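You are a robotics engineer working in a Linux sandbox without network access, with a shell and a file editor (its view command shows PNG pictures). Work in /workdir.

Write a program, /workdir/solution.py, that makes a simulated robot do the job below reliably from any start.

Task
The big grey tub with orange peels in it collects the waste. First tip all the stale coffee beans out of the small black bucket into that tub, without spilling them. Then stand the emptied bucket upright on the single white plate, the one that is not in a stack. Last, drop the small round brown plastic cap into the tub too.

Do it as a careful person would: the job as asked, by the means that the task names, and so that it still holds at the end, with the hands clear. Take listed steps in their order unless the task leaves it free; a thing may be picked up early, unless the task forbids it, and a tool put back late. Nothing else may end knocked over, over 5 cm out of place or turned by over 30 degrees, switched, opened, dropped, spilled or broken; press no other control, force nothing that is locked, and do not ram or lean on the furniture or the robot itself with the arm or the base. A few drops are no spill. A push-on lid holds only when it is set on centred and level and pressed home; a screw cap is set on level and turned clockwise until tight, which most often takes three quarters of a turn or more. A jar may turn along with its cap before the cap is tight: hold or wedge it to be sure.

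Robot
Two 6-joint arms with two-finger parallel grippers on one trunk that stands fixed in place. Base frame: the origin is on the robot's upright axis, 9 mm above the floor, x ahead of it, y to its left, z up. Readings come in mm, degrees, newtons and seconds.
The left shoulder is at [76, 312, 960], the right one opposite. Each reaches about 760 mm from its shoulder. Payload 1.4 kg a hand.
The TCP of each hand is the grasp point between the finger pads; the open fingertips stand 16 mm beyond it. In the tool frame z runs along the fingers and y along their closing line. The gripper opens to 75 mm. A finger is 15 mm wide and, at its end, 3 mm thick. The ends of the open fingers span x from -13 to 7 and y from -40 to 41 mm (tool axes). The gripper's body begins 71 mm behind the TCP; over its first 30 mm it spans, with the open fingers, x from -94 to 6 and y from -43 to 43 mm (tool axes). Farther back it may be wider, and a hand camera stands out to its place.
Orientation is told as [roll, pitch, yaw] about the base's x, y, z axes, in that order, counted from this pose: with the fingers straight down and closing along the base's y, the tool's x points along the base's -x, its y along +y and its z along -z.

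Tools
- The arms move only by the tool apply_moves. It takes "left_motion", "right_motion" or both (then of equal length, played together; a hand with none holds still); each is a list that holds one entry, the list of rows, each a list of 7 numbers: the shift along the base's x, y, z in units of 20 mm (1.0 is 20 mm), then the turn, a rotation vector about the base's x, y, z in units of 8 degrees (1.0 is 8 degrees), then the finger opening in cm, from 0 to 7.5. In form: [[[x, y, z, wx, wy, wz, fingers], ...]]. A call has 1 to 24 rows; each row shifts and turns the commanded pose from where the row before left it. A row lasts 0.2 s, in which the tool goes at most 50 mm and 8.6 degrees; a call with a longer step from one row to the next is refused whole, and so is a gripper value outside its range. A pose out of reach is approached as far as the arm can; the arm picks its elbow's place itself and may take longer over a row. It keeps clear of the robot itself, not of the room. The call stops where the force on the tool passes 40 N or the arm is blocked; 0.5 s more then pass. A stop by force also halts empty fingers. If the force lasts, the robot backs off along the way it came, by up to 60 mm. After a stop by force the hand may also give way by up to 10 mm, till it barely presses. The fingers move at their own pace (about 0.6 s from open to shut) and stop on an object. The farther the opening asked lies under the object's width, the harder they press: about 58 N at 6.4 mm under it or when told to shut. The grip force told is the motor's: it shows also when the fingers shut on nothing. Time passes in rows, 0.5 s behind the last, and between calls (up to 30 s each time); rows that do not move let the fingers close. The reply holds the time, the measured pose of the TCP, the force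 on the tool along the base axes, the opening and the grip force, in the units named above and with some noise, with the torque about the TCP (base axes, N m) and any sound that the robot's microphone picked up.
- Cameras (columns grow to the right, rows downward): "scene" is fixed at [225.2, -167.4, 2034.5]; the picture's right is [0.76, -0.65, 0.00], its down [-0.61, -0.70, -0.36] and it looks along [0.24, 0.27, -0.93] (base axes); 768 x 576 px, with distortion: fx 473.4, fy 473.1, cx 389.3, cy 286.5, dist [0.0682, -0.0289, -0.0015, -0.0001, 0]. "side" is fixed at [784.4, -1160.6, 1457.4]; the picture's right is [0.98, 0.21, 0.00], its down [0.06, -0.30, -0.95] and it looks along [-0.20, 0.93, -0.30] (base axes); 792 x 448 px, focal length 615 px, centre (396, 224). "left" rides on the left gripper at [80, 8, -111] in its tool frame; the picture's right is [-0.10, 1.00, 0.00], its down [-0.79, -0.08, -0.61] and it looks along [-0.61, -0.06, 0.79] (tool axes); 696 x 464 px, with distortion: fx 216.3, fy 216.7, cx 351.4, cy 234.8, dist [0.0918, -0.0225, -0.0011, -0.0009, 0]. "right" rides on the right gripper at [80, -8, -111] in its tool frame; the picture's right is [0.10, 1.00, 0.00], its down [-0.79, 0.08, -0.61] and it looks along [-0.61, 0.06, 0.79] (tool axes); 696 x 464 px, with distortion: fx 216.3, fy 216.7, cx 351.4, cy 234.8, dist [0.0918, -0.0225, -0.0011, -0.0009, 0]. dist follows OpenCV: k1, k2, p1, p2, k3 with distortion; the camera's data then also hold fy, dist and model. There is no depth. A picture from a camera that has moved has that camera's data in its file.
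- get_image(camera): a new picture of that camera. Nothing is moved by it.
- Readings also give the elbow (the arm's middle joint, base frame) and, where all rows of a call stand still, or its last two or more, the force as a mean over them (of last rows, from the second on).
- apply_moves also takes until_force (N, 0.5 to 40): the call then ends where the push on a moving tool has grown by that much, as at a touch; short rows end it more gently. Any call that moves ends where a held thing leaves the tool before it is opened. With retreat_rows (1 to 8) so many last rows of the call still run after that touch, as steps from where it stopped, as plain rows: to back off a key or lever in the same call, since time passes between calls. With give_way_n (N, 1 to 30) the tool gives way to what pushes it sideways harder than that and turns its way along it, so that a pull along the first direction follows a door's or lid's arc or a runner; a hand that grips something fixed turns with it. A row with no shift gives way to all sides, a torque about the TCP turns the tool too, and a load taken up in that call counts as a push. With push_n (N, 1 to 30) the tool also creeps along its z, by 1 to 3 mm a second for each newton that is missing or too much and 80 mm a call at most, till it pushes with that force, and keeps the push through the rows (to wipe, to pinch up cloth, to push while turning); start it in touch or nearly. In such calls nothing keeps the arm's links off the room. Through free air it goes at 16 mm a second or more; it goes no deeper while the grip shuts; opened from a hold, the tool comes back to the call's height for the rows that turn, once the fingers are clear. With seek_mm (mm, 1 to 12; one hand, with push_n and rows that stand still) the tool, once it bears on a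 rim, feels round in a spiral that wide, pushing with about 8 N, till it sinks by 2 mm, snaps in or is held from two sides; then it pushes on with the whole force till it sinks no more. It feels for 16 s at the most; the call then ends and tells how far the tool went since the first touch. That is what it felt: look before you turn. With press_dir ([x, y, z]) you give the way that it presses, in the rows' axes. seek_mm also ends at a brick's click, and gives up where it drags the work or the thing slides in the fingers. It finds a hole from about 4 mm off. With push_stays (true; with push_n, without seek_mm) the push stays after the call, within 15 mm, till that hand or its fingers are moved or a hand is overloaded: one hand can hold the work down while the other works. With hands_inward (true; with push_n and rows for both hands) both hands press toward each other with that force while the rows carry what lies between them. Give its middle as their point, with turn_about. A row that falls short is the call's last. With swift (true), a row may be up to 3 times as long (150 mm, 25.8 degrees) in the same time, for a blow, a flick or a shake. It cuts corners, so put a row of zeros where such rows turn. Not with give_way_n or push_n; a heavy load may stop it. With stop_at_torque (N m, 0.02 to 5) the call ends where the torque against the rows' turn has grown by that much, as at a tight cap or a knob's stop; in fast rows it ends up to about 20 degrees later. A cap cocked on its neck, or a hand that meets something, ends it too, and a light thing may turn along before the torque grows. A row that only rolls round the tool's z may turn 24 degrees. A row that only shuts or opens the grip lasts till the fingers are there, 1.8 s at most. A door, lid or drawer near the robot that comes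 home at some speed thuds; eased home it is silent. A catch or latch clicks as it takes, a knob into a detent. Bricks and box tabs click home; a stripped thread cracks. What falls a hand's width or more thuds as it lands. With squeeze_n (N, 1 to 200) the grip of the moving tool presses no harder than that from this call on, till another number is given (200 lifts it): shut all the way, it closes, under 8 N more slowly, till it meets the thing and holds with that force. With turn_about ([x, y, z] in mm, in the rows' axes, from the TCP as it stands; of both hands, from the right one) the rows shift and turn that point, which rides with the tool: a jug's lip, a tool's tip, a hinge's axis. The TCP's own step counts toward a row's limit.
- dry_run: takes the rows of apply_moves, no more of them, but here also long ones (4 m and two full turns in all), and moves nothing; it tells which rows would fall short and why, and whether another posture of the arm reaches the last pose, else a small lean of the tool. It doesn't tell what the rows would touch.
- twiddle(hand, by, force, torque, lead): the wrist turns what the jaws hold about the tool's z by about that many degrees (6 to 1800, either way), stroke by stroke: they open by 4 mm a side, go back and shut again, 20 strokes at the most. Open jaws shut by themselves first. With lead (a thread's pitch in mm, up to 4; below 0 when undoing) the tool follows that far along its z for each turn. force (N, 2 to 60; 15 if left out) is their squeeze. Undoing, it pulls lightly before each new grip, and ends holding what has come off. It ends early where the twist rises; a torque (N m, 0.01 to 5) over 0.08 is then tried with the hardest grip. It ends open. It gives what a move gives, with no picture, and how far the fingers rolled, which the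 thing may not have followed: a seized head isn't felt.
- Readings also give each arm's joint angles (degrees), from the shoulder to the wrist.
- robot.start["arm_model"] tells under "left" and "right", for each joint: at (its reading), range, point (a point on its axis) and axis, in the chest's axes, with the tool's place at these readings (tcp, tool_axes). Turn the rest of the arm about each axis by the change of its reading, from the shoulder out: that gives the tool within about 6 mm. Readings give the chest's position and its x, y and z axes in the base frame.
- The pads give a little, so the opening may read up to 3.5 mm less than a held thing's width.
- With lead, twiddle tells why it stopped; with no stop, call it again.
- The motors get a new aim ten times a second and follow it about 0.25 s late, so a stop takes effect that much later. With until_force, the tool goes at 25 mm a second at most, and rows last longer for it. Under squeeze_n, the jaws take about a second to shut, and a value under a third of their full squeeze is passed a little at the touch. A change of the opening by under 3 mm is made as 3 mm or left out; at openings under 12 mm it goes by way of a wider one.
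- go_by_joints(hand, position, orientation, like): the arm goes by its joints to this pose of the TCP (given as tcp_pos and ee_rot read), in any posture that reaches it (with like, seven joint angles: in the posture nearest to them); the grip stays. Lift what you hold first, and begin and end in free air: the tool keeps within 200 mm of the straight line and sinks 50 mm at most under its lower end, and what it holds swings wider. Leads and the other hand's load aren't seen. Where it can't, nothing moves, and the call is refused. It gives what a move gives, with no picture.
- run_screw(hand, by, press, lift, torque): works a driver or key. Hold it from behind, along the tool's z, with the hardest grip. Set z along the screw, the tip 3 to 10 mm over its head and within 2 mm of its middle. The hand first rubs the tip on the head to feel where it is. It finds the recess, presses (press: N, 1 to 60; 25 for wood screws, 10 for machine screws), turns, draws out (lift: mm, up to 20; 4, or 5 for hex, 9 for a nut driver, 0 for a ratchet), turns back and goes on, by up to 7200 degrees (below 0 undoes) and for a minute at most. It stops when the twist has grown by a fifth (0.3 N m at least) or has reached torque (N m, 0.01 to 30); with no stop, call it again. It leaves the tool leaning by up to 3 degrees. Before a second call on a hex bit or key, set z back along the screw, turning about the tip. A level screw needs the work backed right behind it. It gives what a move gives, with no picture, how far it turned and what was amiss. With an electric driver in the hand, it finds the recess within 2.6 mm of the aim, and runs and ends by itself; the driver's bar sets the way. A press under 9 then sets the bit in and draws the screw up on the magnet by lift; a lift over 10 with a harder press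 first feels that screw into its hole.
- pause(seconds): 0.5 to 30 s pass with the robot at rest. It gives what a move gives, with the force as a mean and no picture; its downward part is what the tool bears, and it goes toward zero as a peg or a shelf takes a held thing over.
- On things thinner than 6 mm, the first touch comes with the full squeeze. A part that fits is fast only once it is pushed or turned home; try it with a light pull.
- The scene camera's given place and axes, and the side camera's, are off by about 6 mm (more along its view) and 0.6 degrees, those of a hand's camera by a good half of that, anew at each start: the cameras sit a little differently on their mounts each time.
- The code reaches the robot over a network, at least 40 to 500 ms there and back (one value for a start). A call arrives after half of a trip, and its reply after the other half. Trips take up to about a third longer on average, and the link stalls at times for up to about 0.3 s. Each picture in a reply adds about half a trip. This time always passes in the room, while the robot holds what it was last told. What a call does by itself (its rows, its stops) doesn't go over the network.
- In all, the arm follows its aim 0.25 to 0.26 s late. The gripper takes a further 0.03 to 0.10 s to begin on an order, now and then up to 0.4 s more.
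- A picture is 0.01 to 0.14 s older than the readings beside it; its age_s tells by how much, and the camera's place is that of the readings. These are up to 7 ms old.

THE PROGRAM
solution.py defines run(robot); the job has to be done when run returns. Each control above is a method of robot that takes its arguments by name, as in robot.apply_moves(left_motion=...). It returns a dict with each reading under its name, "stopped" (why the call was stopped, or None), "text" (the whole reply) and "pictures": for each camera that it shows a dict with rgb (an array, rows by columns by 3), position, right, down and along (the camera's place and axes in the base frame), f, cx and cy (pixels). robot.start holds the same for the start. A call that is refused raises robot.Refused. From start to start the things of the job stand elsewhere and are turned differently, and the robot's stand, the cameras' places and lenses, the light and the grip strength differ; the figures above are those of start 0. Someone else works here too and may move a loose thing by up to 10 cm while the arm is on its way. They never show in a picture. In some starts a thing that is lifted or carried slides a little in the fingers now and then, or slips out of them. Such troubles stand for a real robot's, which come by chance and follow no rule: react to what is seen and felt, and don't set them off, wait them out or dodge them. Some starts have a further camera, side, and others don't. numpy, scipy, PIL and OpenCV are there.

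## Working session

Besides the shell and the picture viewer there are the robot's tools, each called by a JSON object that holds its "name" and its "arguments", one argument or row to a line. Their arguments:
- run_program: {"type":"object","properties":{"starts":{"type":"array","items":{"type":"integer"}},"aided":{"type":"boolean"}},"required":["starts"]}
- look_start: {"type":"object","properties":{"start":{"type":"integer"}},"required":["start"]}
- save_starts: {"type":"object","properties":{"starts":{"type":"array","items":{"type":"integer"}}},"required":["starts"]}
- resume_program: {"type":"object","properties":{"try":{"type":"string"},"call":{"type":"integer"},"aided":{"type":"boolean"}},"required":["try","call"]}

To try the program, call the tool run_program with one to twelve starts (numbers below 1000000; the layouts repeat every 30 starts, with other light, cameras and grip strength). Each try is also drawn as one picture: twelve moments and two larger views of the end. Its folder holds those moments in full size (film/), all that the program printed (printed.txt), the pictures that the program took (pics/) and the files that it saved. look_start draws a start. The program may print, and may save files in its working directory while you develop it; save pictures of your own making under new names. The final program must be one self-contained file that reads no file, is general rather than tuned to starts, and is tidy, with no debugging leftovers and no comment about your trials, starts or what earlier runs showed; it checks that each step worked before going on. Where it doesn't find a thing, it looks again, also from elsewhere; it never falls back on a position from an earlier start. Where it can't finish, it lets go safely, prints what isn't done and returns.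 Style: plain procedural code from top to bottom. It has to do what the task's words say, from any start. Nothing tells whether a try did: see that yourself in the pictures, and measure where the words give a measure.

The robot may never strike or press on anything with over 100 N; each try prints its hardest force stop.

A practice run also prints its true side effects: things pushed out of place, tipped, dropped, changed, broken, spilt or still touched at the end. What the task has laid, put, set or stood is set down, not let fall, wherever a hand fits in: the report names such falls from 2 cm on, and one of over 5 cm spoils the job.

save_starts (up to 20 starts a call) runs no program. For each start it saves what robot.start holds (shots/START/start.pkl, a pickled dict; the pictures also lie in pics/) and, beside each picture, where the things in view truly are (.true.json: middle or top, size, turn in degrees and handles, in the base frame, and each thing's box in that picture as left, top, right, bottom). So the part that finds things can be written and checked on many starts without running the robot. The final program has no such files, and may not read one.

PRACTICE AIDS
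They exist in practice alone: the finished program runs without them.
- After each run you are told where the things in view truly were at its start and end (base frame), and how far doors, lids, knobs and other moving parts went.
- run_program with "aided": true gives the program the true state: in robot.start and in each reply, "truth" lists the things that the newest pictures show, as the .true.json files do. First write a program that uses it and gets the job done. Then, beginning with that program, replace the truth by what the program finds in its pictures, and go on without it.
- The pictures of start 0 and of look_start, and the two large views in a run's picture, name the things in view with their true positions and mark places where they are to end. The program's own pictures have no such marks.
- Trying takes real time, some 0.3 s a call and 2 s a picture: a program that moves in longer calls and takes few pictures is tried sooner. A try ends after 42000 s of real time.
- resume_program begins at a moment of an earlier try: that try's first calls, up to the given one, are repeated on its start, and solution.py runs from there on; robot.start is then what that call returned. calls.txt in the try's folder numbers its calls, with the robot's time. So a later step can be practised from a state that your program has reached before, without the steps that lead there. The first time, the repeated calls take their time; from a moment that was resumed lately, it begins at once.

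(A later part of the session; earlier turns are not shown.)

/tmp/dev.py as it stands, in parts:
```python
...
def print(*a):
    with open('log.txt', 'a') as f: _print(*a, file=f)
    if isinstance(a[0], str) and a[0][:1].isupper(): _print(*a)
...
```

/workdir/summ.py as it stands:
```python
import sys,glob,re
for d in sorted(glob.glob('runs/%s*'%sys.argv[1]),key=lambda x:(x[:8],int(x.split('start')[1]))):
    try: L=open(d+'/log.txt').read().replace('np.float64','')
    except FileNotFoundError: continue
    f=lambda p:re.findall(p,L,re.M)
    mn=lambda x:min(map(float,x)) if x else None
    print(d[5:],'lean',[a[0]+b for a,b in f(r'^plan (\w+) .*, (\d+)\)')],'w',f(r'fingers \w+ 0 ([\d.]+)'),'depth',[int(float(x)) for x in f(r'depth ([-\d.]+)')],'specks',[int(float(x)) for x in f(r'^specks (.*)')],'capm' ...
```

{"name": "run_program", "arguments": {
  "starts": [11,23,24,25,26,27,28,0,10],
  "aided": true
}}

```text
start 11: the program ran to its end; ended at 205 s after 108 calls; force stops 0; side effects: none; picture: runs/016_start11/film.png
truly, at the start (base frame, mm): table bin middle [570.0, -25.0, 929.0], turned -96.0 degrees; bussing tub middle [611.0, 300.0, 950.0], turned 14.0 degrees; breakfast plate middle [491.0, -308.0, 882.0], turned -15.0 degrees; lid middle [414.0, -43.0, 879.0], turned 89.0 degrees; clean bench fourth drawer middle [516.0, -548.0, 738.0], slid to 0.0 (shut 0.0, open 350.0); water-spotted glass middle [672.0, -265.0, 915.0], turned 89.0 degrees; squeezed orange peel middle [521.0, 267.0, 889.0], turned 14.0 degrees; juice glass middle [674.0, -175.0, 915.0], turned 89.0 degrees; glass polisher switch middle [642.0, -511.0, 930.0], turned to -11.0 degrees (shut -11.0, open 11.0); clean bench third drawer middle [528.0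, 2.0, 738.0], slid to 0.0 (shut 0.0, open 350.0); squeezed orange peel middle [606.0, 320.0, 889.0], turned 54.0 degrees; clean bench second drawer middle [539.0, 552.0, 738.0], slid to 0.0 (shut 0.0, open 350.0)
truly, at the end (base frame, mm): table bin middle [491.0, -309.0, 938.0], turned -131.0 degrees; bussing tub middle [611.0, 300.0, 950.0], turned 14.0 degrees; breakfast plate middle [491.0, -308.0, 882.0], turned -15.0 degrees; lid middle [622.0, 386.0, 887.0], turned 169.0 degrees
truly, parts that move: clean bench fourth drawer slides from 0 (shut) to 350 (open) mm: 0 at the start, 0 to 0 on the way, 0 at the end; glass polisher switch turns from -11 (shut) to 11 (open) degrees: -11 at the start, -11 to -11 on the way, -11 at the end; clean bench third drawer slides from 0 (shut) to 350 (open) mm: 0 at the start, 0 to 0 on the way, 0 at the end; clean bench second drawer slides from 0 (shut) to 350 (open) mm: 0 at the start, 0 to 0 on the way, 0 at the end; eighth double wall unit light button slides from 0 (shut) to 2 (open) mm: -0 at the start, -0 to -0 on the way, -0 at the end; polisher brush turns from 0 (shut) to 360 (open) degrees: 0 at the start, 0 to 0 on the way, 0 at the end
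Done.

start 23: the program ran to its end; ended at 227 s after 113 calls; force stops 0; side effects: none; picture: runs/016_start23/film.png
truly, at the start (base frame, mm): table bin middle [605.0, 153.0, 941.0], turned 95.0 degrees; bussing tub middle [608.0, 445.0, 962.0], turned -175.0 degrees; breakfast plate middle [504.0, -145.0, 894.0], turned -54.0 degrees; lid middle [455.0, 140.0, 891.0], turned 95.0 degrees; squeezed orange peel middle [513.0, 446.0, 901.0], turned -95.0 degrees; clean bench fourth drawer middle [626.0, -484.0, 750.0], slid to 0.0 (shut 0.0, open 350.0); squeezed orange peel middle [610.0, 425.0, 901.0], turned -135.0 degrees; clean bench second drawer middle [526.0, 611.0, 750.0], slid to 0.0 (shut 0.0, open 350.0)
truly, at the end (base frame, mm): table bin middle [509.0, -134.0, 950.0], turned 74.0 degrees; bussing tub middle [608.0, 445.0, 962.0], turned -175.0 degrees; breakfast plate middle [504.0, -145.0, 894.0], turned -54.0 degrees; lid middle [564.0, 391.0, 895.0], turned 61.0 degrees; squeezed orange peel middle [512.0, 446.0, 901.0], turned -95.0 degrees
truly, parts that move: clean bench fourth drawer slides from 0 (shut) to 350 (open) mm: 0 at the start, 0 to 0 on the way, 0 at the end; clean bench second drawer slides from 0 (shut) to 350 (open) mm: 0 at the start, 0 to 0 on the way, 0 at the end; clean bench third drawer slides from 0 (shut) to 350 (open) mm: 0 at the start, 0 to 0 on the way, 0 at the end; glass polisher switch turns from -11 (shut) to 11 (open) degrees: -11 at the start, -11 to -11 on the way, -11 at the end; polisher brush turns from 0 (shut) to 360 (open) degrees: 0 at the start, 0 to 0 on the way, 0 at the end
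Done.

start 24: the program ran to its end; ended at 346 s after 174 calls; force stops 0; side effects: none; picture: runs/016_start24/film.png
truly, at the start (base frame, mm): table bin middle [608.0, 29.0, 948.0], turned 60.0 degrees; bussing tub middle [622.0, 345.0, 969.0], turned -2.0 degrees; breakfast plate middle [467.0, -215.0, 901.0], turned -134.0 degrees; lid middle [473.0, 53.0, 898.0], turned 84.0 degrees; squeezed orange peel middle [527.0, 339.0, 908.0], turned -2.0 degrees; squeezed orange peel middle [623.0, 365.0, 908.0], turned 38.0 degrees; clean bench fourth drawer middle [497.0, -497.0, 757.0], slid to 0.0 (shut 0.0, open 350.0); glass polisher switch middle [626.0, -470.0, 948.0], turned to -11.0 degrees (shut -11.0, open 11.0); squeezed orange peel middle [716.0, 331.0, 908.0], turned 78.0 degrees; clean bench third drawer middle [552.0, 50.0, 757.0], slid to 0.0 (shut 0.0, open 350.0)
truly, at the end (base frame, mm): table bin middle [464.0, -213.0, 957.0], turned 26.0 degrees; bussing tub middle [622.0, 345.0, 969.0], turned -2.0 degrees; breakfast plate middle [467.0, -214.0, 901.0], turned -134.0 degrees; lid middle [511.0, 254.0, 906.0], turned -106.0 degrees; squeezed orange peel middle [526.0, 339.0, 908.0], turned -2.0 degrees; dishwasher switch middle [255.0, -910.0, 1213.0], turned to -11.0 degrees (shut -11.0, open 11.0); glass polisher switch middle [626.0, -470.0, 948.0], turned to -11.0 degrees (shut -11.0, open 11.0)
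truly, parts that move: clean bench fourth drawer slides from 0 (shut) to 350 (open) mm: 0 at the start, 0 to 0 on the way, 0 at the end; glass polisher switch turns from -11 (shut) to 11 (open) degrees: -11 at the start, -11 to -11 on the way, -11 at the end; clean bench third drawer slides from 0 (shut) to 350 (open) mm: 0 at the start, 0 to 0 on the way, 0 at the end; eighth double wall unit light button slides from 0 (shut) to 2 (open) mm: -0 at the start, -0 to -0 on the way, -0 at the end; polisher brush turns from 0 (shut) to 360 (open) degrees: 0 at the start, 0 to 0 on the way, 0 at the end; dishwasher switch turns from -11 (shut) to 11 (open) degrees: -11 at the start, -11 to -11 on the way, -11 at the end; clean bench second drawer slides from 0 (shut) to 350 (open) mm: 0 at the start, 0 to 0 on the way, 0 at the end
Setback: stopped in row 9 (left hand): the held thing left the tool; the commanded pose is now the measured one
Setback: stopped in row 4 (left hand): the held thing left the tool; the commanded pose is now the measured one
Done.

start 25: the program ran to its end; ended at 286 s after 140 calls; force stops 0; side effects: none; picture: runs/016_start25/film.png
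truly, at the start (base frame, mm): table bin middle [663.0, 12.0, 931.0], turned -86.0 degrees; bussing tub middle [584.0, 342.0, 952.0], turned -170.0 degrees; breakfast plate middle [498.0, -260.0, 884.0], turned 61.0 degrees; lid middle [505.0, 22.0, 881.0], turned 91.0 degrees; squeezed orange peel middle [489.0, 335.0, 891.0], turned -90.0 degrees; clean bench fourth drawer middle [595.0, -522.0, 740.0], slid to 0.0 (shut 0.0, open 350.0); squeezed orange peel middle [588.0, 323.0, 891.0], turned -130.0 degrees; water-spotted glass middle [740.0, -233.0, 917.0], turned 91.0 degrees
truly, at the end (base frame, mm): table bin middle [501.0, -255.0, 940.0], turned -127.0 degrees; bussing tub middle [584.0, 342.0, 952.0], turned -170.0 degrees; breakfast plate middle [498.0, -260.0, 884.0], turned 61.0 degrees; lid middle [570.0, 254.0, 889.0], turned 132.0 degrees; squeezed orange peel middle [489.0, 336.0, 891.0], turned -89.0 degrees
truly, parts that move: clean bench fourth drawer slides from 0 (shut) to 350 (open) mm: 0 at the start, 0 to 0 on the way, 0 at the end; clean bench third drawer slides from 0 (shut) to 350 (open) mm: 0 at the start, 0 to 0 on the way, 0 at the end; glass polisher switch turns from -11 (shut) to 11 (open) degrees: -11 at the start, -11 to -11 on the way, -11 at the end; polisher brush turns from 0 (shut) to 360 (open) degrees: 0 at the start, 0 to 0 on the way, 0 at the end
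Done.

start 26: the program ran to its end; ended at 201 s after 113 calls; force stops 0; side effects: none; picture: runs/016_start26/film.png
truly, at the start (base frame, mm): table bin middle [593.0, -22.0, 936.0], turned -1.0 degrees; bussing tub middle [662.0, 249.0, 957.0], turned -179.0 degrees; breakfast plate middle [441.0, -240.0, 889.0], turned 89.0 degrees; lid middle [486.0, -43.0, 886.0], turned 91.0 degrees; clean bench third drawer middle [562.0, -37.0, 744.0], slid to 0.0 (shut 0.0, open 350.0); water-spotted glass middle [715.0, -300.0, 921.0], turned 91.0 degrees; squeezed orange peel middle [567.0, 258.0, 895.0], turned -99.0 degrees; clean bench fourth drawer middle [568.0, -587.0, 744.0], slid to 0.0 (shut 0.0, open 350.0); juice glass middle [714.0, -210.0, 921.0], turned 91.0 degrees; clean bench second drawer middle [555.0, 513.0, 744.0], slid to 0.0 (shut 0.0, open 350.0)
truly, at the end (base frame, mm): table bin middle [445.0, -236.0, 944.0], turned -35.0 degrees; bussing tub middle [662.0, 249.0, 957.0], turned -179.0 degrees; breakfast plate middle [441.0, -240.0, 889.0], turned 89.0 degrees; lid middle [637.0, 265.0, 906.0], turned 62.0 degrees
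truly, parts that move: clean bench third drawer slides from 0 (shut) to 350 (open) mm: 0 at the start, 0 to 0 on the way, 0 at the end; clean bench fourth drawer slides from 0 (shut) to 350 (open) mm: 0 at the start, 0 to 0 on the way, 0 at the end; clean bench second drawer slides from 0 (shut) to 350 (open) mm: 0 at the start, 0 to 0 on the way, 0 at the end; eighth double wall unit light button slides from 0 (shut) to 2 (open) mm: -0 at the start, -0 to -0 on the way, -0 at the end; glass polisher switch turns from -11 (shut) to 11 (open) degrees: -11 at the start, -11 to -11 on the way, -11 at the end
Done.

start 27: the program ran to its end; ended at 260 s after 162 calls; force stops 0; side effects: none; picture: runs/016_start27/film.png
truly, at the start (base frame, mm): table bin middle [529.0, -106.0, 932.0], turned -97.0 degrees; bussing tub middle [582.0, 256.0, 953.0], turned 0.0 degrees; breakfast plate middle [465.0, -394.0, 884.0], turned 18.0 degrees; lid middle [411.0, -101.0, 882.0], turned 85.0 degrees; clean bench third drawer middle [529.0, -59.0, 740.0], slid to 0.0 (shut 0.0, open 350.0); squeezed orange peel middle [487.0, 245.0, 891.0], turned 0.0 degrees; juice glass middle [661.0, -246.0, 917.0], turned 85.0 degrees; water-spotted glass middle [653.0, -336.0, 917.0], turned 85.0 degrees; squeezed orange peel middle [582.0, 276.0, 891.0], turned 40.0 degrees; clean bench fourth drawer middle [476.0, -606.0, 740.0], slid to 0.0 (shut 0.0, open 350.0)
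truly, at the end (base frame, mm): table bin middle [459.0, -393.0, 940.0], turned 176.0 degrees; bussing tub middle [582.0, 256.0, 953.0], turned 0.0 degrees; breakfast plate middle [465.0, -394.0, 884.0], turned 18.0 degrees; lid middle [657.0, 346.0, 886.0], turned 141.0 degrees; squeezed orange peel middle [486.0, 245.0, 891.0], turned 0.0 degrees; glass polisher switch middle [604.0, -578.0, 932.0], turned to -11.0 degrees (shut -11.0, open 11.0)
truly, parts that move: clean bench third drawer slides from 0 (shut) to 350 (open) mm: 0 at the start, 0 to 0 on the way, 0 at the end; clean bench fourth drawer slides from 0 (shut) to 350 (open) mm: 0 at the start, 0 to 0 on the way, 0 at the end; glass polisher switch turns from -11 (shut) to 11 (open) degrees: -11 at the start, -11 to -11 on the way, -11 at the end; polisher brush turns from 0 (shut) to 360 (open) degrees: 0 at the start, 0 to 0 on the way, 0 at the end; clean bench second drawer slides from 0 (shut) to 350 (open) mm: 0 at the start, 0 to 0 on the way, 0 at the end
Setback: stopped in row 12 (right hand): the held thing left the tool; the commanded pose is now the measured one
Done.

start 28: the program ran to its end; ended at 192 s after 102 calls; force stops 0; side effects: none; picture: runs/016_start28/film.png
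truly, at the start (base frame, mm): table bin middle [585.0, -36.0, 934.0], turned -77.0 degrees; bussing tub middle [626.0, 344.0, 955.0], turned -10.0 degrees; breakfast plate middle [437.0, -303.0, 887.0], turned 77.0 degrees; lid middle [428.0, 37.0, 884.0], turned 83.0 degrees; squeezed orange peel middle [531.0, 351.0, 894.0], turned -10.0 degrees; squeezed orange peel middle [630.0, 364.0, 894.0], turned 30.0 degrees; glass polisher switch middle [599.0, -538.0, 934.0], turned to -11.0 degrees (shut -11.0, open 11.0); clean bench fourth drawer middle [470.0, -563.0, 743.0], slid to 0.0 (shut 0.0, open 350.0); squeezed orange peel middle [718.0, 318.0, 894.0], turned 70.0 degrees
truly, at the end (base frame, mm): table bin middle [438.0, -297.0, 943.0], turned -94.0 degrees; bussing tub middle [626.0, 344.0, 955.0], turned -10.0 degrees; breakfast plate middle [437.0, -303.0, 887.0], turned 77.0 degrees; lid middle [661.0, 287.0, 895.0], turned 45.0 degrees; squeezed orange peel middle [530.0, 351.0, 894.0], turned -10.0 degrees; glass polisher switch middle [599.0, -538.0, 934.0], turned to -11.0 degrees (shut -11.0, open 11.0)
truly, parts that move: glass polisher switch turns from -11 (shut) to 11 (open) degrees: -11 at the start, -11 to -11 on the way, -11 at the end; clean bench fourth drawer slides from 0 (shut) to 350 (open) mm: 0 at the start, 0 to 0 on the way, 0 at the end; clean bench third drawer slides from 0 (shut) to 350 (open) mm: 0 at the start, 0 to 0 on the way, 0 at the end; polisher brush turns from 0 (shut) to 360 (open) degrees: 0 at the start, 0 to 0 on the way, 0 at the end; clean bench second drawer slides from 0 (shut) to 350 (open) mm: 0 at the start, 0 to 0 on the way, 0 at the end
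Done.

start 0: the program ran to its end; ended at 199 s after 106 calls; force stops 0; side effects: none; picture: runs/016_start0/film.png
truly, at the start (base frame, mm): table bin middle [611.0, 59.0, 930.0], turned 104.0 degrees; bussing tub middle [620.0, 341.0, 951.0], turned 179.0 degrees; breakfast plate middle [512.0, -237.0, 882.0], turned 86.0 degrees; lid middle [436.0, 53.0, 880.0], turned 89.0 degrees; squeezed orange peel middle [525.0, 352.0, 889.0], turned -101.0 degrees; clean bench fourth drawer middle [541.0, -572.0, 738.0], slid to 0.0 (shut 0.0, open 350.0); water-spotted glass middle [694.0, -288.0, 915.0], turned 89.0 degrees; clean bench third drawer middle [548.0, -22.0, 738.0], slid to 0.0 (shut 0.0, open 350.0); juice glass middle [696.0, -198.0, 915.0], turned 89.0 degrees; glass polisher switch middle [666.0, -534.0, 930.0], turned to -11.0 degrees (shut -11.0, open 11.0); squeezed orange peel middle [619.0, 321.0, 889.0], turned -141.0 degrees; clean bench second drawer middle [555.0, 528.0, 738.0], slid to 0.0 (shut 0.0, open 350.0)
truly, at the end (base frame, mm): table bin middle [514.0, -234.0, 938.0], turned 42.0 degrees; bussing tub middle [620.0, 341.0, 951.0], turned 179.0 degrees; breakfast plate middle [512.0, -237.0, 882.0], turned 86.0 degrees; lid middle [581.0, 278.0, 887.0], turned -18.0 degrees; squeezed orange peel middle [525.0, 352.0, 889.0], turned -101.0 degrees
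truly, parts that move: clean bench fourth drawer slides from 0 (shut) to 350 (open) mm: 0 at the start, 0 to 0 on the way, 0 at the end; clean bench third drawer slides from 0 (shut) to 350 (open) mm: 0 at the start, 0 to 0 on the way, 0 at the end; glass polisher switch turns from -11 (shut) to 11 (open) degrees: -11 at the start, -11 to -11 on the way, -11 at the end; clean bench second drawer slides from 0 (shut) to 350 (open) mm: 0 at the start, 0 to 0 on the way, 0 at the end; polisher brush turns from 0 (shut) to 360 (open) degrees: 0 at the start, 0 to 0 on the way, 0 at the end
Done.

start 10: the program ran to its end; ended at 199 s after 107 calls; force stops 0; side effects: none; picture: runs/016_start10/film.png
truly, at the start (base frame, mm): table bin middle [589.0, -2.0, 938.0], turned 91.0 degrees; bussing tub middle [524.0, 274.0, 959.0], turned -177.0 degrees; breakfast plate middle [458.0, -309.0, 891.0], turned 19.0 degrees; lid middle [439.0, -6.0, 888.0], turned 91.0 degrees; squeezed orange peel middle [429.0, 280.0, 898.0], turned -97.0 degrees; clean bench third drawer middle [553.0, -59.0, 747.0], slid to 0.0 (shut 0.0, open 350.0); squeezed orange peel middle [525.0, 254.0, 898.0], turned -137.0 degrees; water-spotted glass middle [709.0, -319.0, 924.0], turned 91.0 degrees; juice glass middle [707.0, -229.0, 924.0], turned 91.0 degrees; clean bench second drawer middle [540.0, 491.0, 747.0], slid to 0.0 (shut 0.0, open 350.0); clean bench fourth drawer middle [566.0, -609.0, 747.0], slid to 0.0 (shut 0.0, open 350.0); squeezed orange peel middle [619.0, 289.0, 898.0], turned -177.0 degrees
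truly, at the end (base frame, mm): table bin middle [466.0, -303.0, 947.0], turned 53.0 degrees; bussing tub middle [524.0, 274.0, 959.0], turned -177.0 degrees; breakfast plate middle [458.0, -309.0, 891.0], turned 19.0 degrees; lid middle [500.0, 350.0, 900.0], turned -61.0 degrees; squeezed orange peel middle [429.0, 280.0, 898.0], turned -97.0 degrees
truly, parts that move: clean bench third drawer slides from 0 (shut) to 350 (open) mm: 0 at the start, 0 to 0 on the way, 0 at the end; clean bench second drawer slides from 0 (shut) to 350 (open) mm: 0 at the start, 0 to 0 on the way, 0 at the end; clean bench fourth drawer slides from 0 (shut) to 350 (open) mm: 0 at the start, 0 to 0 on the way, 0 at the end; polisher brush turns from 0 (shut) to 360 (open) degrees: 0 at the start, 0 to 0 on the way, 0 at the end; glass polisher switch turns from -11 (shut) to 11 (open) degrees: -11 at the start, -11 to -11 on the way, -11 at the end
Done.
```

```bash
cd /workdir && python3 summ.py 016; for s in 24 27; do echo == $s; grep -n -B7 -A8 "Setback" runs/016_start$s/log.txt | cut -c1-200 | sed 's/np.float64//g'; done
```

```text
016_start0 lean ['l54', 'r50'] w ['9.1', '12.3', '38.4', '0.0'] depth [25, 27, 24, 26, 31, 32] specks [392, 10808, 10780, 11708] capm ['0.35', '0.33'] bm 0.53 pl 0.45 oor 0 t 198.8
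016_start10 lean ['l54', 'r45'] w ['4.2', '4.2', '38.3', '0.0'] depth [27, 26, 28, 28, 27, 27] specks [896, 7936, 7960, 8348] capm ['0.37', '0.36'] bm 0.64 pl 0.44 oor 0 t 198.2
016_start11 lean ['l54', 'r45'] w ['9.4', '4.2', '38.8', '0.0'] depth [35, 35, 34, 34, 32, 31] specks [1916, 12048, 11912, 13224] capm ['0.32', '0.30'] bm 0.44 pl 0.38 oor 0 t 204.4
016_start23 lean ['l54', 'r50'] w ['9.3', '4.2', '38.6', '0.0'] depth [27, 27, 28, 29, 25, 28] specks [1712, 10376, 10240, 11236] capm ['0.36', '0.36'] bm 0.53 pl 0.35 oor 0 t 226.0
016_start24 lean ['l54', 'r45', 'l54', 'l54', 'r45'] w ['10.8', '11.5', '8.8', '8.4', '9.4', '38.8', '0.0'] depth [28, 32, 28, 29, 29, 29, 31, 31] specks [844, 864, 788, 8848, 8868, 9372] capm ['0.34', '0.32'] bm 0.59 pl 0.5 oor 0 t 345.5
016_start25 lean ['l60', 'r45'] w ['6.8', '7.0', '38.5', '0.0', '38.3', '0.0'] depth [31, 32, 31, 32, 26, 26] specks [1460, 14228, 14200, 14012, 15008] capm ['0.35', '0.34', '0.34', '0.33'] bm 0.42 pl 0.38 oor 0 t 285.4
016_start26 lean ['l54', 'r45'] w ['4.7', '6.0', '38.5', '0.0'] depth [27, 27, 26, 27, 30, 30] specks [1136, 9312, 9348, 8896] capm ['0.38', '0.37'] bm 0.45 pl 0.28 oor 0 t 200.8
016_start27 lean ['l54', 'r45', 'r45', 'r45'] w ['11.9', '10.1', '15.5', '4.0', '38.2', '0.0'] depth [28, 26, 27, 26, 29, 45, 45, 32, 32] specks [308, 8100, 7936, 8140, 8120, 8816] capm ['0.38', '0.37'] bm 0.53 pl 0.44 oor 0 t 260.3
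016_start28 lean ['l54', 'r45'] w ['4.2', '8.8', '38.9', '0.0'] depth [34, 34, 32, 32, 30, 30] specks [1344, 15108, 15032, 15544] capm ['0.34', '0.35'] bm 0.42 pl 0.54 oor 0 t 191.5
== 24
26-  fingers left 0 10.8 57.8 [ 573.6  -41.5 1021.3]
27-  mv 35.7 left [ 570.5  -40.3 1033.8] err [ -3.1   1.2 -17.4] [ 1.4  2.4 -0.2] F [3.0, -1.7, -2.1] w 10.8 [32 43 48 35 82 -5]
28-  mv 37.1 left [ 573.5  -41.2 1052. ] err [-0.1  0.3  0.8] [ 0.   0.1 -0.1] F [5.4, -4.3, 0.2] w 10.8 [32 42 47 34 82 -5]
29-  pic left ([619.0, 17.0, 977.0], 3, [914.0, 1041.0]) ([473.0, 53.0, 898.0], 0, [889.0, 907.0])
30-fit 4 bucket left [ 617.1    8.2 1065.9] moved [ 4.1 -3.9  1.6] tilt [-6.7  5.2] match 0.72
31-hold left [-12.4  65.7  -7.5] up [-75.  -2. -66.] depth 28.2 w 10.8
32-  !! 41.1 stopped in row 9 (left hand) the held thing left the tool; the commanded pose is now the measured one
33:Setback: stopped in row 9 (left hand): the held thing left the tool; the commanded pose is now the measured one
34-  fingers left 44.0 43.8 0.0 [ 571.1  -41.7 1204.5]
35-  mv 49.9 left [ 241.2  517.  1161. ] err [1.2 2.5 1. ] [ 0.1  0.1 -0.4] F [0.5, -1.9, -3.2] w 43.8 [-50 -20  88  64  90   0]
36-  pic scene ([596.0, -97.0, 948.0], 0, [889.0, 1007.0]) ([473.0, 53.0, 898.0], 0, [889.0, 907.0])
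37-found tub {'rim': array([ 635.,  341., 1040.]), 'yaw': (-3.0)} [('fit', 0.72), ('tub', 0.78)]
38-found bucket [ 608. -108.  998.] [('tub', 0.78), ('bucket', 0.8)]
39-found plate [ 482. -228.  902.] [('bucket', 0.8), ('plate', 0.72)]
40-found cap [484.   44.  892.6] [('cap', 0.31), ('cap2', 0.05)]
41-specks 864.0
--
91-  mv 117.8 left [ 481.4  -96.1 1033.5] err [-2.  -0.4 -2. ] [ 0.   0.  -0.1] F [0.6, 0.4, -0.4] w 43.8 [41 32 65 29 81 -6]
92-   ease [-2.  -0.4 13. ]
93-   ease [-1.1 -0.5 12.3]
94-   ease [-0.4 -0.2  9. ]
95-   ease [-0.9  0.4  1.8]
96-  fingers left 0 8.8 58.2 [ 483.1  -95.8 1022.8]
97-  !! 124.5 stopped in row 4 (left hand) the held thing left the tool; the commanded pose is now the measured one
98:Setback: stopped in row 4 (left hand): the held thing left the tool; the commanded pose is now the measured one
99-  fingers left 44.0 44.4 0.0 [ 482.2  -95.3 1061. ]
100-  mv 127.9 left [ 445.2  -63.  1133.5] err [ -0.1  -2.2 -11.7] [0.6 0.7 0.1] F [-3.7, 3.4, -4.6] w 44.4 [41 26 52 48 81 -6]
101-  mv 134.7 left [ 243.9  517.1 1170.3] err [ 3.9  2.6 10.3] [ 0.9 -0.3 -0.7] F [1.4, 0.9, 0.3] w 44.4 [-50 -20  86  65  90   0]
102-  pic scene ([531.0, -42.0, 948.0], 0, [889.0, 1007.0]) ([473.0, 53.0, 898.0], 0, [889.0, 907.0])
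103-found tub {'rim': array([ 635.,  341., 1040.]), 'yaw': (-3.0)} [('fit', 0.67), ('tub', 0.77)]
104-found bucket [544. -52. 998.] [('tub', 0.77), ('bucket', 0.72)]
105-found plate [ 482. -228.  902.] [('bucket', 0.72), ('plate', 0.71)]
106-found cap [484.   44.  892.6] [('cap', 0.31), ('cap2', 0.05)]
== 27
92-  fingers right 0 10.1 60.0 [ 517.  -175.1  968.4]
93-  mv 116.2 right [ 511.9 -177.   978.8] err [ -5.1  -1.9 -15.9] [-0.7  2.1  0. ] F [-6.5, -2.2, -5.7] w 10.1 [17 15 95 27 95  5]
94-  mv 117.4 right [ 515.8 -175.5  988.7] err [-1.2 -0.4 -6. ] [-0.4  1.1  0.2] F [-5.1, -0.8, -5.0] w 10.1 [17 15 94 28 95  5]
95-  pic right ([502.0, -108.0, 955.0], 3, [890.0, 1019.0]) ([411.0, -101.0, 882.0], 0, [873.0, 891.0])
96-fit 11 bucket right [ 512.1 -114.4 1004.7] moved [ 6.6 -3.   4.8] tilt [ 2.1 -1.4] match 0.53
97-hold right [-15.9  60.8  -7.4] up [-71.  -4. -70.] depth 29.9 w 10.1
98-  !! 120.7 stopped in row 12 (right hand) the held thing left the tool; the commanded pose is now the measured one
99:Setback: stopped in row 12 (right hand): the held thing left the tool; the commanded pose is now the measured one
100-  fingers right 44.0 43.9 0.0 [ 481.1 -329.2 1041.4]
101-  mv 122.6 right [ 463.7 -328.2 1066.4] err [ 0.5 -0.2 -4.8] [0.  0.5 0.1] F [-2.0, 0.3, -3.9] w 43.9 [-1  0 94 42 99  6]
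102-  mv 126.4 right [ 239.  -513.4 1162. ] err [-1.   1.1  2. ] [ 0.2  0.1 -0.4] F [-0.5, 1.6, -3.5] w 43.9 [-50 -21  88  65  90   0]
103-  pic scene ([523.0, -259.0, 941.0], 16, [857.0, 1026.0]) ([411.0, -101.0, 882.0], 0, [873.0, 891.0])
104-found tub {'rim': array([ 590.,  263., 1040.]), 'yaw': (0.0)} [('fit', 0.53), ('tub', 0.75)]
105-found bucket [ 536. -242.  998.] [('tub', 0.75), ('bucket', 0.66)]
106-found plate [ 470. -390.  902.] [('bucket', 0.66), ('plate', 0.83)]
107-found cap [416.  -96.  892.6] [('cap', 0.32), ('cap2', 0.06)]
```

```bash
cd /workdir && grep -n -A75 "cap plan" runs/016_start25/log.txt | grep -v "down " | head -62 | cut -c1-200 | sed 's/np.float64//g'; echo; sed -n 108,175p runs/016_start27/log.txt | grep -v ease| cut -c1-180 | sed 's/np.float64//g'
```

```text
124:cap plan left -17.95060502389714 30
125-  mv 173.2 left [ 474.8   22.2 1122.4] err [0.6 1.2 5.7] [-0.3 -0.8  0.3] F [-5.8, 5.8, -6.9] w 68.4 [ 38  24  53  56 105  13]
126-  mv 175.8 left [484.1  17.1 959.9] err [ 0.4 -0.9  3.2] [ 0.1 -0.  -0.1] F [-6.8, 4.4, -1.8] w 68.4 [35 37 62 52 98 15]
127-  pic left ([501.0, -255.0, 940.0], 0, [881.0, 999.0]) ([505.0, 22.0, 881.0], 0, [872.0, 890.0])
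128-fit 15 cap left [505.8  13.5 894.4] moved [-0.8  2.9 -7.3] tilt [0.1 3.6] match 0.35
129-  mv 178.0 left [502.1  13.8 923.3] err [ 0.1 -0.9 -1.1] [0.  0.  0.3] F [-4.6, 5.1, -1.4] w 68.4 [34 42 63 47 98 14]
130-  pic left ([501.0, -255.0, 940.0], 0, [881.0, 999.0]) ([505.0, 22.0, 881.0], 0, [872.0, 890.0])
131-fit 16 cap left [506.6  15.  893.7] moved [ 0.9  1.5 -0.7] tilt [-0.9  3. ] match 0.34
132-  mv 180.1 left [503.1  14.8 918.4] err [ 0.3 -1.4  0.7] [0.  0.  0.3] F [0.5, -1.5, 1.8] w 68.4 [34 42 64 45 98 14]
133-  mv 181.7 left [502.1  17.2 901.7] err [-0.7  1.  -2. ] [ 0.3  0.2 -0. ] F [-6.4, 4.1, -0.1] w 68.4 [34 42 68 42 98 14]
139-  fingers left 0 38.5 19.0 [503.6  15.9 894. ]
140-  mv 191.9 left [481.7  26.1 932.7] err [ -2.1   3.7 -16. ] [0.8 1.7 0.1] F [-0.7, 0.4, -2.8] w 38.5 [34 37 68 48 98 14]
141-  mv 194.6 left [ 477.7   21.8 1109.9] err [ 3.4 -3.7  1.2] [-0.  -0.   0.5] F [-1.3, 2.4, -3.3] w 38.5 [ 37  24  55  54 104  14]
142-  pic scene ([501.0, -255.0, 940.0], 0, [881.0, 999.0]) ([483.0, 27.0, 1095.0], 18, [1079.0, 1111.0])
143-found tub {'rim': array([ 584.,  344., 1040.]), 'yaw': (10.5)} [('fit', 0.34), ('tub', 0.84)]
144-  mv 201.7 left [ 493.6  328.8 1137.5] err [-3.1  1.8  8.8] [ 0.3 -1.5 -0.3] F [-2.2, -0.5, -2.9] w 38.5 [-4 10 67 57 90 -1]
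145-  mv 203.7 left [ 526.4  330.3 1029.1] err [-0.3  1.4  0.2] [-0.   0.1 -0.2] F [-9.6, -1.4, -5.8] w 38.5 [-4 35 49 72 90  0]
146-  fingers left 68.0 67.7 0.0 [ 526.5  330.2 1029.2]
147-  !! 207.5 heard thud, thud
148-  snd 207.5 ['heard: thud, thud']
149-  fingers left 0 0.0 0.1 [ 527.   327.3 1024.6]
150-  fingers left 44.0 43.6 0.0 [ 527.   327.3 1024.6]
151-  pic left ([501.0, -255.0, 940.0], 0, [881.0, 999.0]) ([561.0, 76.0, 881.0], 0, [872.0, 890.0])
152-  mv 219.0 left [ 495.2  326.  1126.8] err [-1.5 -1.  -1.9] [-0.1  0.1 -0.1] F [7.3, 1.7, 5.8] w 43.6 [-4 11 67 57 90  0]
153-  mv 223.1 left [ 242.4  513.8 1162.7] err [ 2.4 -0.7  2.7] [ 0.5 -0.3 -0.6] F [1.2, -1.4, -2.3] w 43.6 [-50 -21  89  64  90   0]
154-  pic scene ([501.0, -255.0, 940.0], 0, [881.0, 999.0]) ([561.0, 76.0, 881.0], 0, [872.0, 890.0])
155-found tub {'rim': array([ 584.,  344., 1040.]), 'yaw': (10.5)} [('tub', 0.84), ('tub', 0.83)]
156-found bucket [ 498. -260.  998.] [('tub', 0.83), ('bucket', 0.72)]
157-found plate [ 500. -258.  902.] [('bucket', 0.72), ('plate', 0.38)]
158-found cap [560.   76.  892.6] [('cap', 0.28), ('cap2', 0.09)]
159-specks 14012.0
160-onplate [ 498. -254. 1006.] [ 500. -258.  902.]
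161:cap plan right 36.52654922829779 45
162-  mv 234.6 right [ 542.9   54.1 1113.8] err [ 2.3 -1.9  7.1] [ 0.3 -0.2 -0.3] F [-10.2, -6.1, -6.1] w 67.9 [36 33 52 32 90  0]
163-  mv 237.2 right [549.6  62.6 945.7] err [ 0.9  0.7 -1. ] [ 0.3 -0.1  0.1] F [-0.2, -1.7, 0.1] w 67.9 [36 48 53 34 90  0]
164-  pic right ([501.0, -255.0, 940.0], 0, [881.0, 999.0]) ([561.0, 76.0, 881.0], 0, [872.0, 890.0])
165-fit 17 cap right [562.9  82.9 892.5] moved [-5.   6.7  0.8] tilt [-2.1 -1.7] match 0.34
166-  mv 239.6 right [558.3  81.7 922.5] err [-1.4  1.2 -0. ] [ 0.2 -0.1  0.4] F [-10.2, -7.7, -2.8] w 67.9 [38 55 46 34 90  0]
167-  pic right ([501.0, -255.0, 940.0], 0, [881.0, 999.0]) ([561.0, 76.0, 881.0], 0, [872.0, 890.0])
168-fit 18 cap right [562.4  83.4 891.7] moved [-0.5  0.5 -0.9] tilt [-1.3 -1. ] match 0.33
169-  mv 241.7 right [560.1  81.5 917.2] err [0.9 0.5 1.5] [-0.4  0.2 -0. ] F [-7.9, -6.8, -1.6] w 67.9 [38 56 44 34 91  1]
170-  mv 243.4 right [560.9  81.6 898.5] err [ 1.7  0.6 -3.2] [-0.4  0.2 -0.1] F [4.7, 3.6, 1.2] w 67.9 [38 57 48 31 91  1]
174-  fingers right 0 38.3 19.6 [560.6  82.5 894.9]
175-  mv 251.5 right [541.2  67.  935.2] err [ -2.   -2.1 -11.5] [-0.8  1.1 -0.2] F [5.7, 3.3, -0.6] w 38.3 [38 49 54 34 91  1]
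176-  mv 254.2 right [ 536.3   63.2 1106.9] err [1.2 0.  0.2] [-0.3  0.6 -0.1] F [8.1, 4.8, 3.7] w 38.3 [38 34 52 32 91  1]
177-  pic scene ([501.0, -255.0, 940.0], 0, [881.0, 999.0]) ([539.0, 62.0, 1093.0], 17, [1076.0, 1109.0])
178-found tub {'rim': array([ 584.,  344., 1040.]), 'yaw': (10.5)} [('fit', 0.33), ('tub', 0.83)]
179-  mv 260.0 right [ 468.1  191.3 1218.6] err [ 0.3 -2.6  7.9] [ 0.7 -0.3 -0.4] F [-4.8, -6.7, -6.2] w 38.3 [50 36 44 15 90  0]
180-  mv 261.6 right [ 484.9  216.  1164.2] err [-2.  -1.   8.5] [ 0.8 -0.8 -0. ] F [1.8, 2.8, 3.2] w 38.3 [51 39 51  4 90  0]
181-  !! 262.9 heard thud
182-  snd 262.9 ['heard: thud']
183-  fingers right 68.0 68.2 0.0 [ 485.2  216.4 1163. ]
184-  fingers right 0 0.0 38.7 [ 488.6  221.4 1148.6]
185-  fingers right 44.0 43.9 0.0 [ 488.6  221.3 1148.4]
186-  pic right ([501.0, -255.0, 940.0], 0, [881.0, 999.0]) ([570.0, 254.0, 889.0], 169, [876.0, 902.0])
187-  mv 276.9 right [ 468.1  194.8 1208.1] err [ 0.3  0.9 -2.6] [ 0.  -0.4  0.2] F [0.0, 0.0, -2.3] w 43.9 [50 35 46 13 90  0]
188-  mv 285.4 right [ 235.5 -512.8 1169.2] err [-4.5  1.7  9.2] [-0.1 -0.3 -0.1] F [-0.3, 1.6, -1.4] w 43.9 [-51 -21  87  66  89   0]
189-  pic scene ([501.0, -255.0, 940.0], 0, [881.0, 999.0]) ([570.0, 254.0, 889.0], 169, [876.0, 902.0])
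190-found tub {'rim': array([ 584.,  344., 1040.]), 'yaw': (10.5)} [('tub', 0.83), ('tub', 0.83)]
191-found bucket [ 498. -258.  998.] [('tub', 0.83), ('bucket', 0.72)]
192-found plate [ 500. -258.  902.] [('bucket', 0.72), ('plate', 0.38)]
193-found cap None [('cap', 0.08), ('cap2', 0.03)]

specks 7936.0
onplate None [ 470. -390.  902.]
plan right ((-9.166035648245765), 45)
  mv 134.3 right [ 447.  -303.5 1097.5] err [-2.8 -0.9  4.1] [-0.  -0.6  0.7] F [-3.0, -1.4, -3.1] w 43.9 [ 2 -3 90 48 97  7]
  pic right ([523.0, -259.0, 941.0], 16, [857.0, 1026.0]) ([411.0, -101.0, 882.0], 0, [873.0, 891.0])
fit 12 bucket right [ 534.4 -249.5  981.4] moved [-4.3  1.6  1.5] tilt [ 6.6 16.9] match 0.77
  mv 136.9 right [ 502.1 -308.7 1033.7] err [2.3 1.  3.8] [ 0.  -0.6 -0.2] F [-0.4, -0.1, 2.8] w 43.9 [ 1  7 94 34 97  7]
  pic right ([523.0, -259.0, 941.0], 16, [857.0, 1026.0]) ([411.0, -101.0, 882.0], 0, [873.0, 891.0])
fit 13 bucket right [ 535.6 -248.1  985.2] moved [1.3 1.4 3.8] tilt [ 6.9 17.1] match 0.73
  mv 138.9 right [ 526.5 -312.4  997.1] err [ 0.7 -0.1  1.3] [ 0.1 -0.2 -0.6] F [-0.1, 0.7, 2.3] w 43.9 [ 0 12 96 27 97  7]
  pic right ([523.0, -259.0, 941.0], 16, [857.0, 1026.0]) ([411.0, -101.0, 882.0], 0, [873.0, 891.0])
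fit 14 bucket right [ 537.2 -246.8  985.7] moved [1.5 1.3 0.5] tilt [ 7.2 17.2] match 0.70
  mv 140.2 right [ 527.7 -311.8  989.1] err [ 0.4 -0.8 -0.2] [-0.2  0.3  0.2] F [0.9, 0.8, 1.7] w 43.9 [ 0 13 96 26 97  6]
  fingers right 0 15.5 60.0 [ 527.8 -310.9  974.8]
  mv 145.6 right [ 522.6 -310.8  990.9] err [ -5.2   0.1 -15.7] [0.  2.1 0. ] F [-3.7, 0.3, -2.9] w 15.5 [ 0 14 94 30 97  7]
  mv 146.8 right [ 526.5 -310.8 1001.3] err [-1.3  0.1 -5.3] [-0.3  1.2  0.2] F [2.3, -0.3, -3.1] w 15.5 [ 0 14 93 30 97  6]
  pic right ([520.0, -257.0, 971.0], 10, [895.0, 1047.0]) ([411.0, -101.0, 882.0], 0, [873.0, 891.0])
fit 15 bucket right [ 532.9 -249.1 1018.4] moved [-3.  -2.5  6.6] tilt [ 5.3 12.3] match 0.62
hold right [-10.   61.8 -15. ] up [-71.  22. -66.] depth 45.4 w 15.5
  mv 150.3 right [ 450.1 -450.7 1046.1] err [5.7 1.5 6.9] [-0.3 -1.   0.4] F [3.5, -0.6, -0.1] w 15.1 [-17   4  94  40 101   4]
  mv 151.3 right [ 442.  -452.1 1030. ] err [-2.4  0.1  0.8] [-0.1  0.3  0.1] F [3.8, -1.3, -0.1] w 15.1 [-18   3  98  38 101   3]
  pic right ([452.0, -404.0, 996.0], 16, [912.0, 1079.0]) ([411.0, -101.0, 882.0], 0, [873.0, 891.0])
fit 16 bucket right [ 468.6 -394.9 1041.8] moved [-0.1 -0.2  0.7] tilt [12.2 13.8] match 0.73
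hold right [-10.4  61.5 -15.5] up [-71.  21. -67.] depth 45.7 w 15.1
  pic scene ([452.0, -404.0, 996.0], 16, [912.0, 1079.0]) ([411.0, -101.0, 882.0], 0, [873.0, 891.0])
hover rim [ 467.5 -390.1 1054.1] [ 468.  -388.  1054.1] ('bucket', 0.5970757007598877)
found plate [ 468. -388.  902.] [('bucket', 0.6), ('plate', 0.45)]
  mv 153.8 right [ 438.5 -450.5 1005.6] err [-0.7  0.2 -0.5] [0.2 0.1 0.3] F [4.4, -0.3, 2.6] w 15.1 [-18   2 104  33 101   3]
  mv 155.1 right [ 439.  -451.   995.1] err [-0.2 -0.3  3. ] [-0.2 -0.1  0.1] F [2.5, -0.8, 0.6] w 15.1 [-17   2 106  30 102   3]
   down 0 [-0.8 -0.5  9.8] [2.1, 0.0, 0.7] ([448.0, -404.0, 957.0], 16, [873.0, 1041.0])
   down 0 [0.2 0.2 6.8] [3.5, -1.5, 1.5] ([449.0, -405.0, 954.0], 16, [871.0, 1038.0])
   down 0 [-0.5  0.2  2.5] [1.2, -1.0, 0.4] ([449.0, -405.0, 950.0], 16, [866.0, 1034.0])
   down 1 [ 1.  -0.9  1.3] [1.9, -1.1, 1.3] ([451.0, -405.0, 949.0], 15, [867.0, 1032.0])
   down 2 [ 3.1 -0.9  0.1] [1.4, -1.4, 1.2] ([454.0, -406.0, 949.0], 14, [868.0, 1030.0])
  fingers right 34 34.2 0.1 [ 440.6 -451.4  982.1]
  mv 163.8 right [ 369.9 -411.3 1118.8] err [4.3 0.1 1.7] [ 0.1 -0.6  0.4] F [0.5, 0.2, -3.3] w 34.2 [-14 -11  90  58 104   6]
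  mv 166.6 right [ 237.3 -512.5 1162.6] err [-2.7  2.   2.6] [-0.   0.1 -0.6] F [1.1, 2.1, -2.8] w 34.2 [-50 -21  88  65  91   0]
  pic scene ([447.0, -412.0, 943.0], 4, [877.0, 1010.0]) ([411.0, -101.0, 882.0], 0, [873.0, 891.0])
found tub {'rim': array([ 590.,  263., 1040.]), 'yaw': (0.0)} [('plate', 0.45), ('tub', 0.74)]
found bucket [ 462. -408.  998.] [('tub', 0.74), ('bucket', 0.85)]
found plate [ 470. -388.  902.] [('bucket', 0.85), ('plate', 0.56)]
found cap [416.  -96.  892.6] [('cap', 0.32), ('cap2', 0.06)]
specks 8140.0
onplate [ 460. -406. 1006.] [ 470. -388.  902.]
plan right ((-30.922862157259857), 45)
  mv 172.8 right [ 359.9 -430.8 1104.7] err [-1.1 -1.   5.4] [-0.1 -1.   0.4] F [-0.3, -0.4, 1.7] w 44.3 [-21 -15  98  52  96   7]
  pic right ([447.0, -412.0, 943.0], 4, [877.0, 1010.0]) ([411.0, -101.0, 882.0], 0, [873.0, 891.0])
fit 17 bucket right [ 452.8 -414.8  986.2] moved [-9.9  0.1  0.4] tilt [5.6 4.2] match 0.78
  mv 175.2 right [ 400.3 -456.7 1035.5] err [1.9 1.2 0.8] [-0.2 -0.1 -0.3] F [0.1, 0.7, 2.8] w 44.3 [-23  -8 108  35  96   6]
  pic right ([447.0, -412.0, 943.0], 4, [877.0, 1010.0]) ([411.0, -101.0, 882.0], 0, [873.0, 891.0])
fit 18 bucket right [ 455.6 -413.1  988.3] moved [2.8 1.7 2.1] tilt [5.9 3.9] match 0.74
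  mv 177.2 right [ 423.2 -470.4  999.5] err [ 0.6 -1.3  0.7] [-0.   0.1  0.1] F [-0.3, 1.0, 1.8] w 44.3 [-24  -2 111  26  95   5]
  pic right ([447.0, -412.0, 943.0], 4, [877.0, 1010.0]) ([411.0, -101.0, 882.0], 0, [873.0, 891.0])
fit 19 bucket right [ 456.8 -412.4  989.8] moved [1.2 0.6 1.6] tilt [6.7 3.8] match 0.70
  mv 178.8 right [ 423.  -469.   992.6] err [-0.8 -0.6 -0.8] [-0.   0.2  0.1] F [0.7, -0.1, 2.5] w 44.3 [-23  -2 112  25  95   5]
  fingers right 0 4.0 60.5 [ 422.4 -468.4  975.9]
  mv 184.4 right [ 418.8 -466.7  991.5] err [ -3.6   1.7 -13.2] [ 0.8  1.8 -0. ] F [-3.8, 0.7, -5.1] w 4.0 [-23  -1 110  29  96   5]
  mv 185.4 right [ 421.  -468.6 1003.1] err [-1.4 -0.2 -1.6] [ 0.   0.6 -0.2] F [3.7, -0.8, -1.6] w 4.0 [-23  -1 109  29  96   5]
```

```bash
cd /workdir && grep -n "" runs/016_start25/calls.txt | sed -n 100,116p | cut -c1-220; ls runs/016_start25/film runs/016_start25/pics | grep -v json | tr '\n' ' '; grep -h -A4 "fingers .* 68.0" runs/01[56]*/log.txt | grep -E "heard|fingers .* 68" | grep -v snd | cut -c1-60 | paste - - | head -40;  grep -h -B2 "fingers .* 68.0" runs/01[56]*/log.txt | grep -c "!!"
```

```text
100:100 194.6 s apply_moves
101:101 194.9 s get_image
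102:102 201.7 s apply_moves
103:103 203.7 s apply_moves
104:104 204.9 s apply_moves
105:105 207.5 s apply_moves
106:106 211.4 s pause
107:107 215.4 s apply_moves
108:108 216.8 s apply_moves
109:109 217.1 s get_image
110:110 219.0 s apply_moves
111:111 223.1 s apply_moves
112:112 223.4 s get_image
113:113 232.7 s apply_moves
114:114 234.6 s apply_moves
115:115 237.2 s apply_moves
116:116 237.5 s get_image
runs/016_start25/film: 00_0s.png 01_24s.png 02_41s.png 03_72s.png 04_94s.png 05_107s.png 06_141s.png 07_162s.png 08_192s.png 09_223s.png 10_254s.png 11_286s.png  runs/016_start25/pics: 000_left.png 000_right.png 000_scene.png 000_side.png 005_scene.png 009_left.png 012_left.png 014_left.png 022_left.png 024_left.png 025_scene.png 028_left.png 041_left.png 042_scene.png 062_scene.png 066_right.png 068_right.png 073_right.png 083_right.png 087_right.png 088_scene.png 103_scene.png 108_left.png 110_left.png 124_scene.png 133_left.png 137_scene.png 142_right.png 144_right.png 155_scene.png 164_right.png 169_scene.png   fingers left 68.0 67.8 0.1 [ 557.9  274.2 1055.5]	  fingers left 68.0 68.3 0.1 [ 551.1  307.7 1064.2]
  fingers left 68.0 68.2 0.0 [ 560.1  299.9 1089.6]	  fingers left 68.0 68.3 0.1 [ 509.9  237.8 1038.8]
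  fingers left 68.0 68.5 0.1 [ 575.3  335.8 1038.9]	  fingers left 68.0 68.2 0.1 [ 567.4  238.5 1051.1]
  fingers left 68.0 68.5 0.0 [ 549.   345.4 1014.8]	  fingers left 68.0 68.2 0.1 [ 561.3  247.  1046.6]
  fingers left 68.0 68.0 0.0 [ 558.6  311.4 1063.6]	  fingers left 68.0 68.4 0.0 [ 532.9  253.  1024.7]
  fingers left 68.0 68.2 0.1 [ 578.7  242.4 1064.9]	  fingers left 68.0 68.4 0.1 [ 543.8  333.6 1018.5]
  fingers left 68.0 68.2 0.0 [ 521.4  274.8 1025. ]	  fingers left 68.0 67.5 0.1 [ 535.1  296.1 1022.9]
  fingers left 68.0 67.5 0.0 [ 539.6  436.4 1051. ]	  fingers left 68.0 68.2 0.2 [ 530.6  329.  1082.5]
  fingers left 68.0 67.7 0.0 [ 526.5  330.2 1029.2]	  !! 207.5 heard thud, thud
  fingers right 68.0 68.2 0.0 [ 485.2  216.4 1163. ]	  fingers left 68.0 67.6 0.1 [ 572.1  258.  1077.3]
  fingers left 68.0 68.0 0.0 [ 518.3  253.3 1030.8]	  fingers left 68.0 67.9 0.0 [ 559.9  340.5 1051.2]
10
```

```bash
cd /workdir && cat > solution.py <<'EOF'
def run(robot):
    for i in range(6):
        r = robot.get_image(camera="left" if i % 2 == 0 else "scene")
        print(r['time'], [(t['centre'], t.get('tilt')) for t in r['truth'] if t['name']=='lid'], r['left_tcp_pos'], r['left_gripper_width'], r.get('heard'))
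EOF
```

```text
(no output)
```

{"name": "resume_program", "arguments": {
  "try": "016_start25",
  "call": 104,
  "aided": true
}}

```text
start 25: the program crashed; ended at 206 s after 1 calls; force stops 0; side effects: none; picture: runs/017_start25/film.png
truly, at the start (base frame, mm): table bin middle [663.0, 12.0, 931.0], turned -86.0 degrees; bussing tub middle [584.0, 342.0, 952.0], turned -170.0 degrees; breakfast plate middle [498.0, -260.0, 884.0], turned 61.0 degrees; lid middle [505.0, 22.0, 881.0], turned 91.0 degrees; squeezed orange peel middle [489.0, 335.0, 891.0], turned -90.0 degrees; clean bench fourth drawer middle [595.0, -522.0, 740.0], slid to 0.0 (shut 0.0, open 350.0); squeezed orange peel middle [588.0, 323.0, 891.0], turned -130.0 degrees; water-spotted glass middle [740.0, -233.0, 917.0], turned 91.0 degrees
truly, at the end (base frame, mm): table bin middle [501.0, -255.0, 940.0], turned -127.0 degrees; bussing tub middle [584.0, 342.0, 952.0], turned -170.0 degrees; breakfast plate middle [498.0, -260.0, 884.0], turned 61.0 degrees; lid middle [616.0, 57.0, 893.0], turned -98.0 degrees; squeezed orange peel middle [489.0, 335.0, 891.0], turned -90.0 degrees; squeezed orange peel middle [588.0, 323.0, 891.0], turned -130.0 degrees; squeezed orange peel middle [676.0, 369.0, 891.0], turned -170.0 degrees
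truly, parts that move: clean bench fourth drawer slides from 0 (shut) to 350 (open) mm: 0 at the start, 0 to 0 on the way, 0 at the end; clean bench third drawer slides from 0 (shut) to 350 (open) mm: 0 at the start, 0 to 0 on the way, 0 at the end; glass polisher switch turns from -11 (shut) to 11 (open) degrees: -11 at the start, -11 to -11 on the way, -11 at the end; polisher brush turns from 0 (shut) to 360 (open) degrees: 0 at the start, 0 to 0 on the way, 0 at the end; clean bench second drawer slides from 0 (shut) to 350 (open) mm: 0 at the start, 0 to 0 on the way, 0 at the end
Traceback (most recent call last):
  File "solution.py", line 4, in run
    print(r['time'], [(t['centre'], t.get('tilt')) for t in r['truth'] if t['name']=='lid'], r['left_tcp_pos'], r['left_gripper_width'], r.get('heard'))
          ~^^^^^^^^
KeyError: 'time'
```

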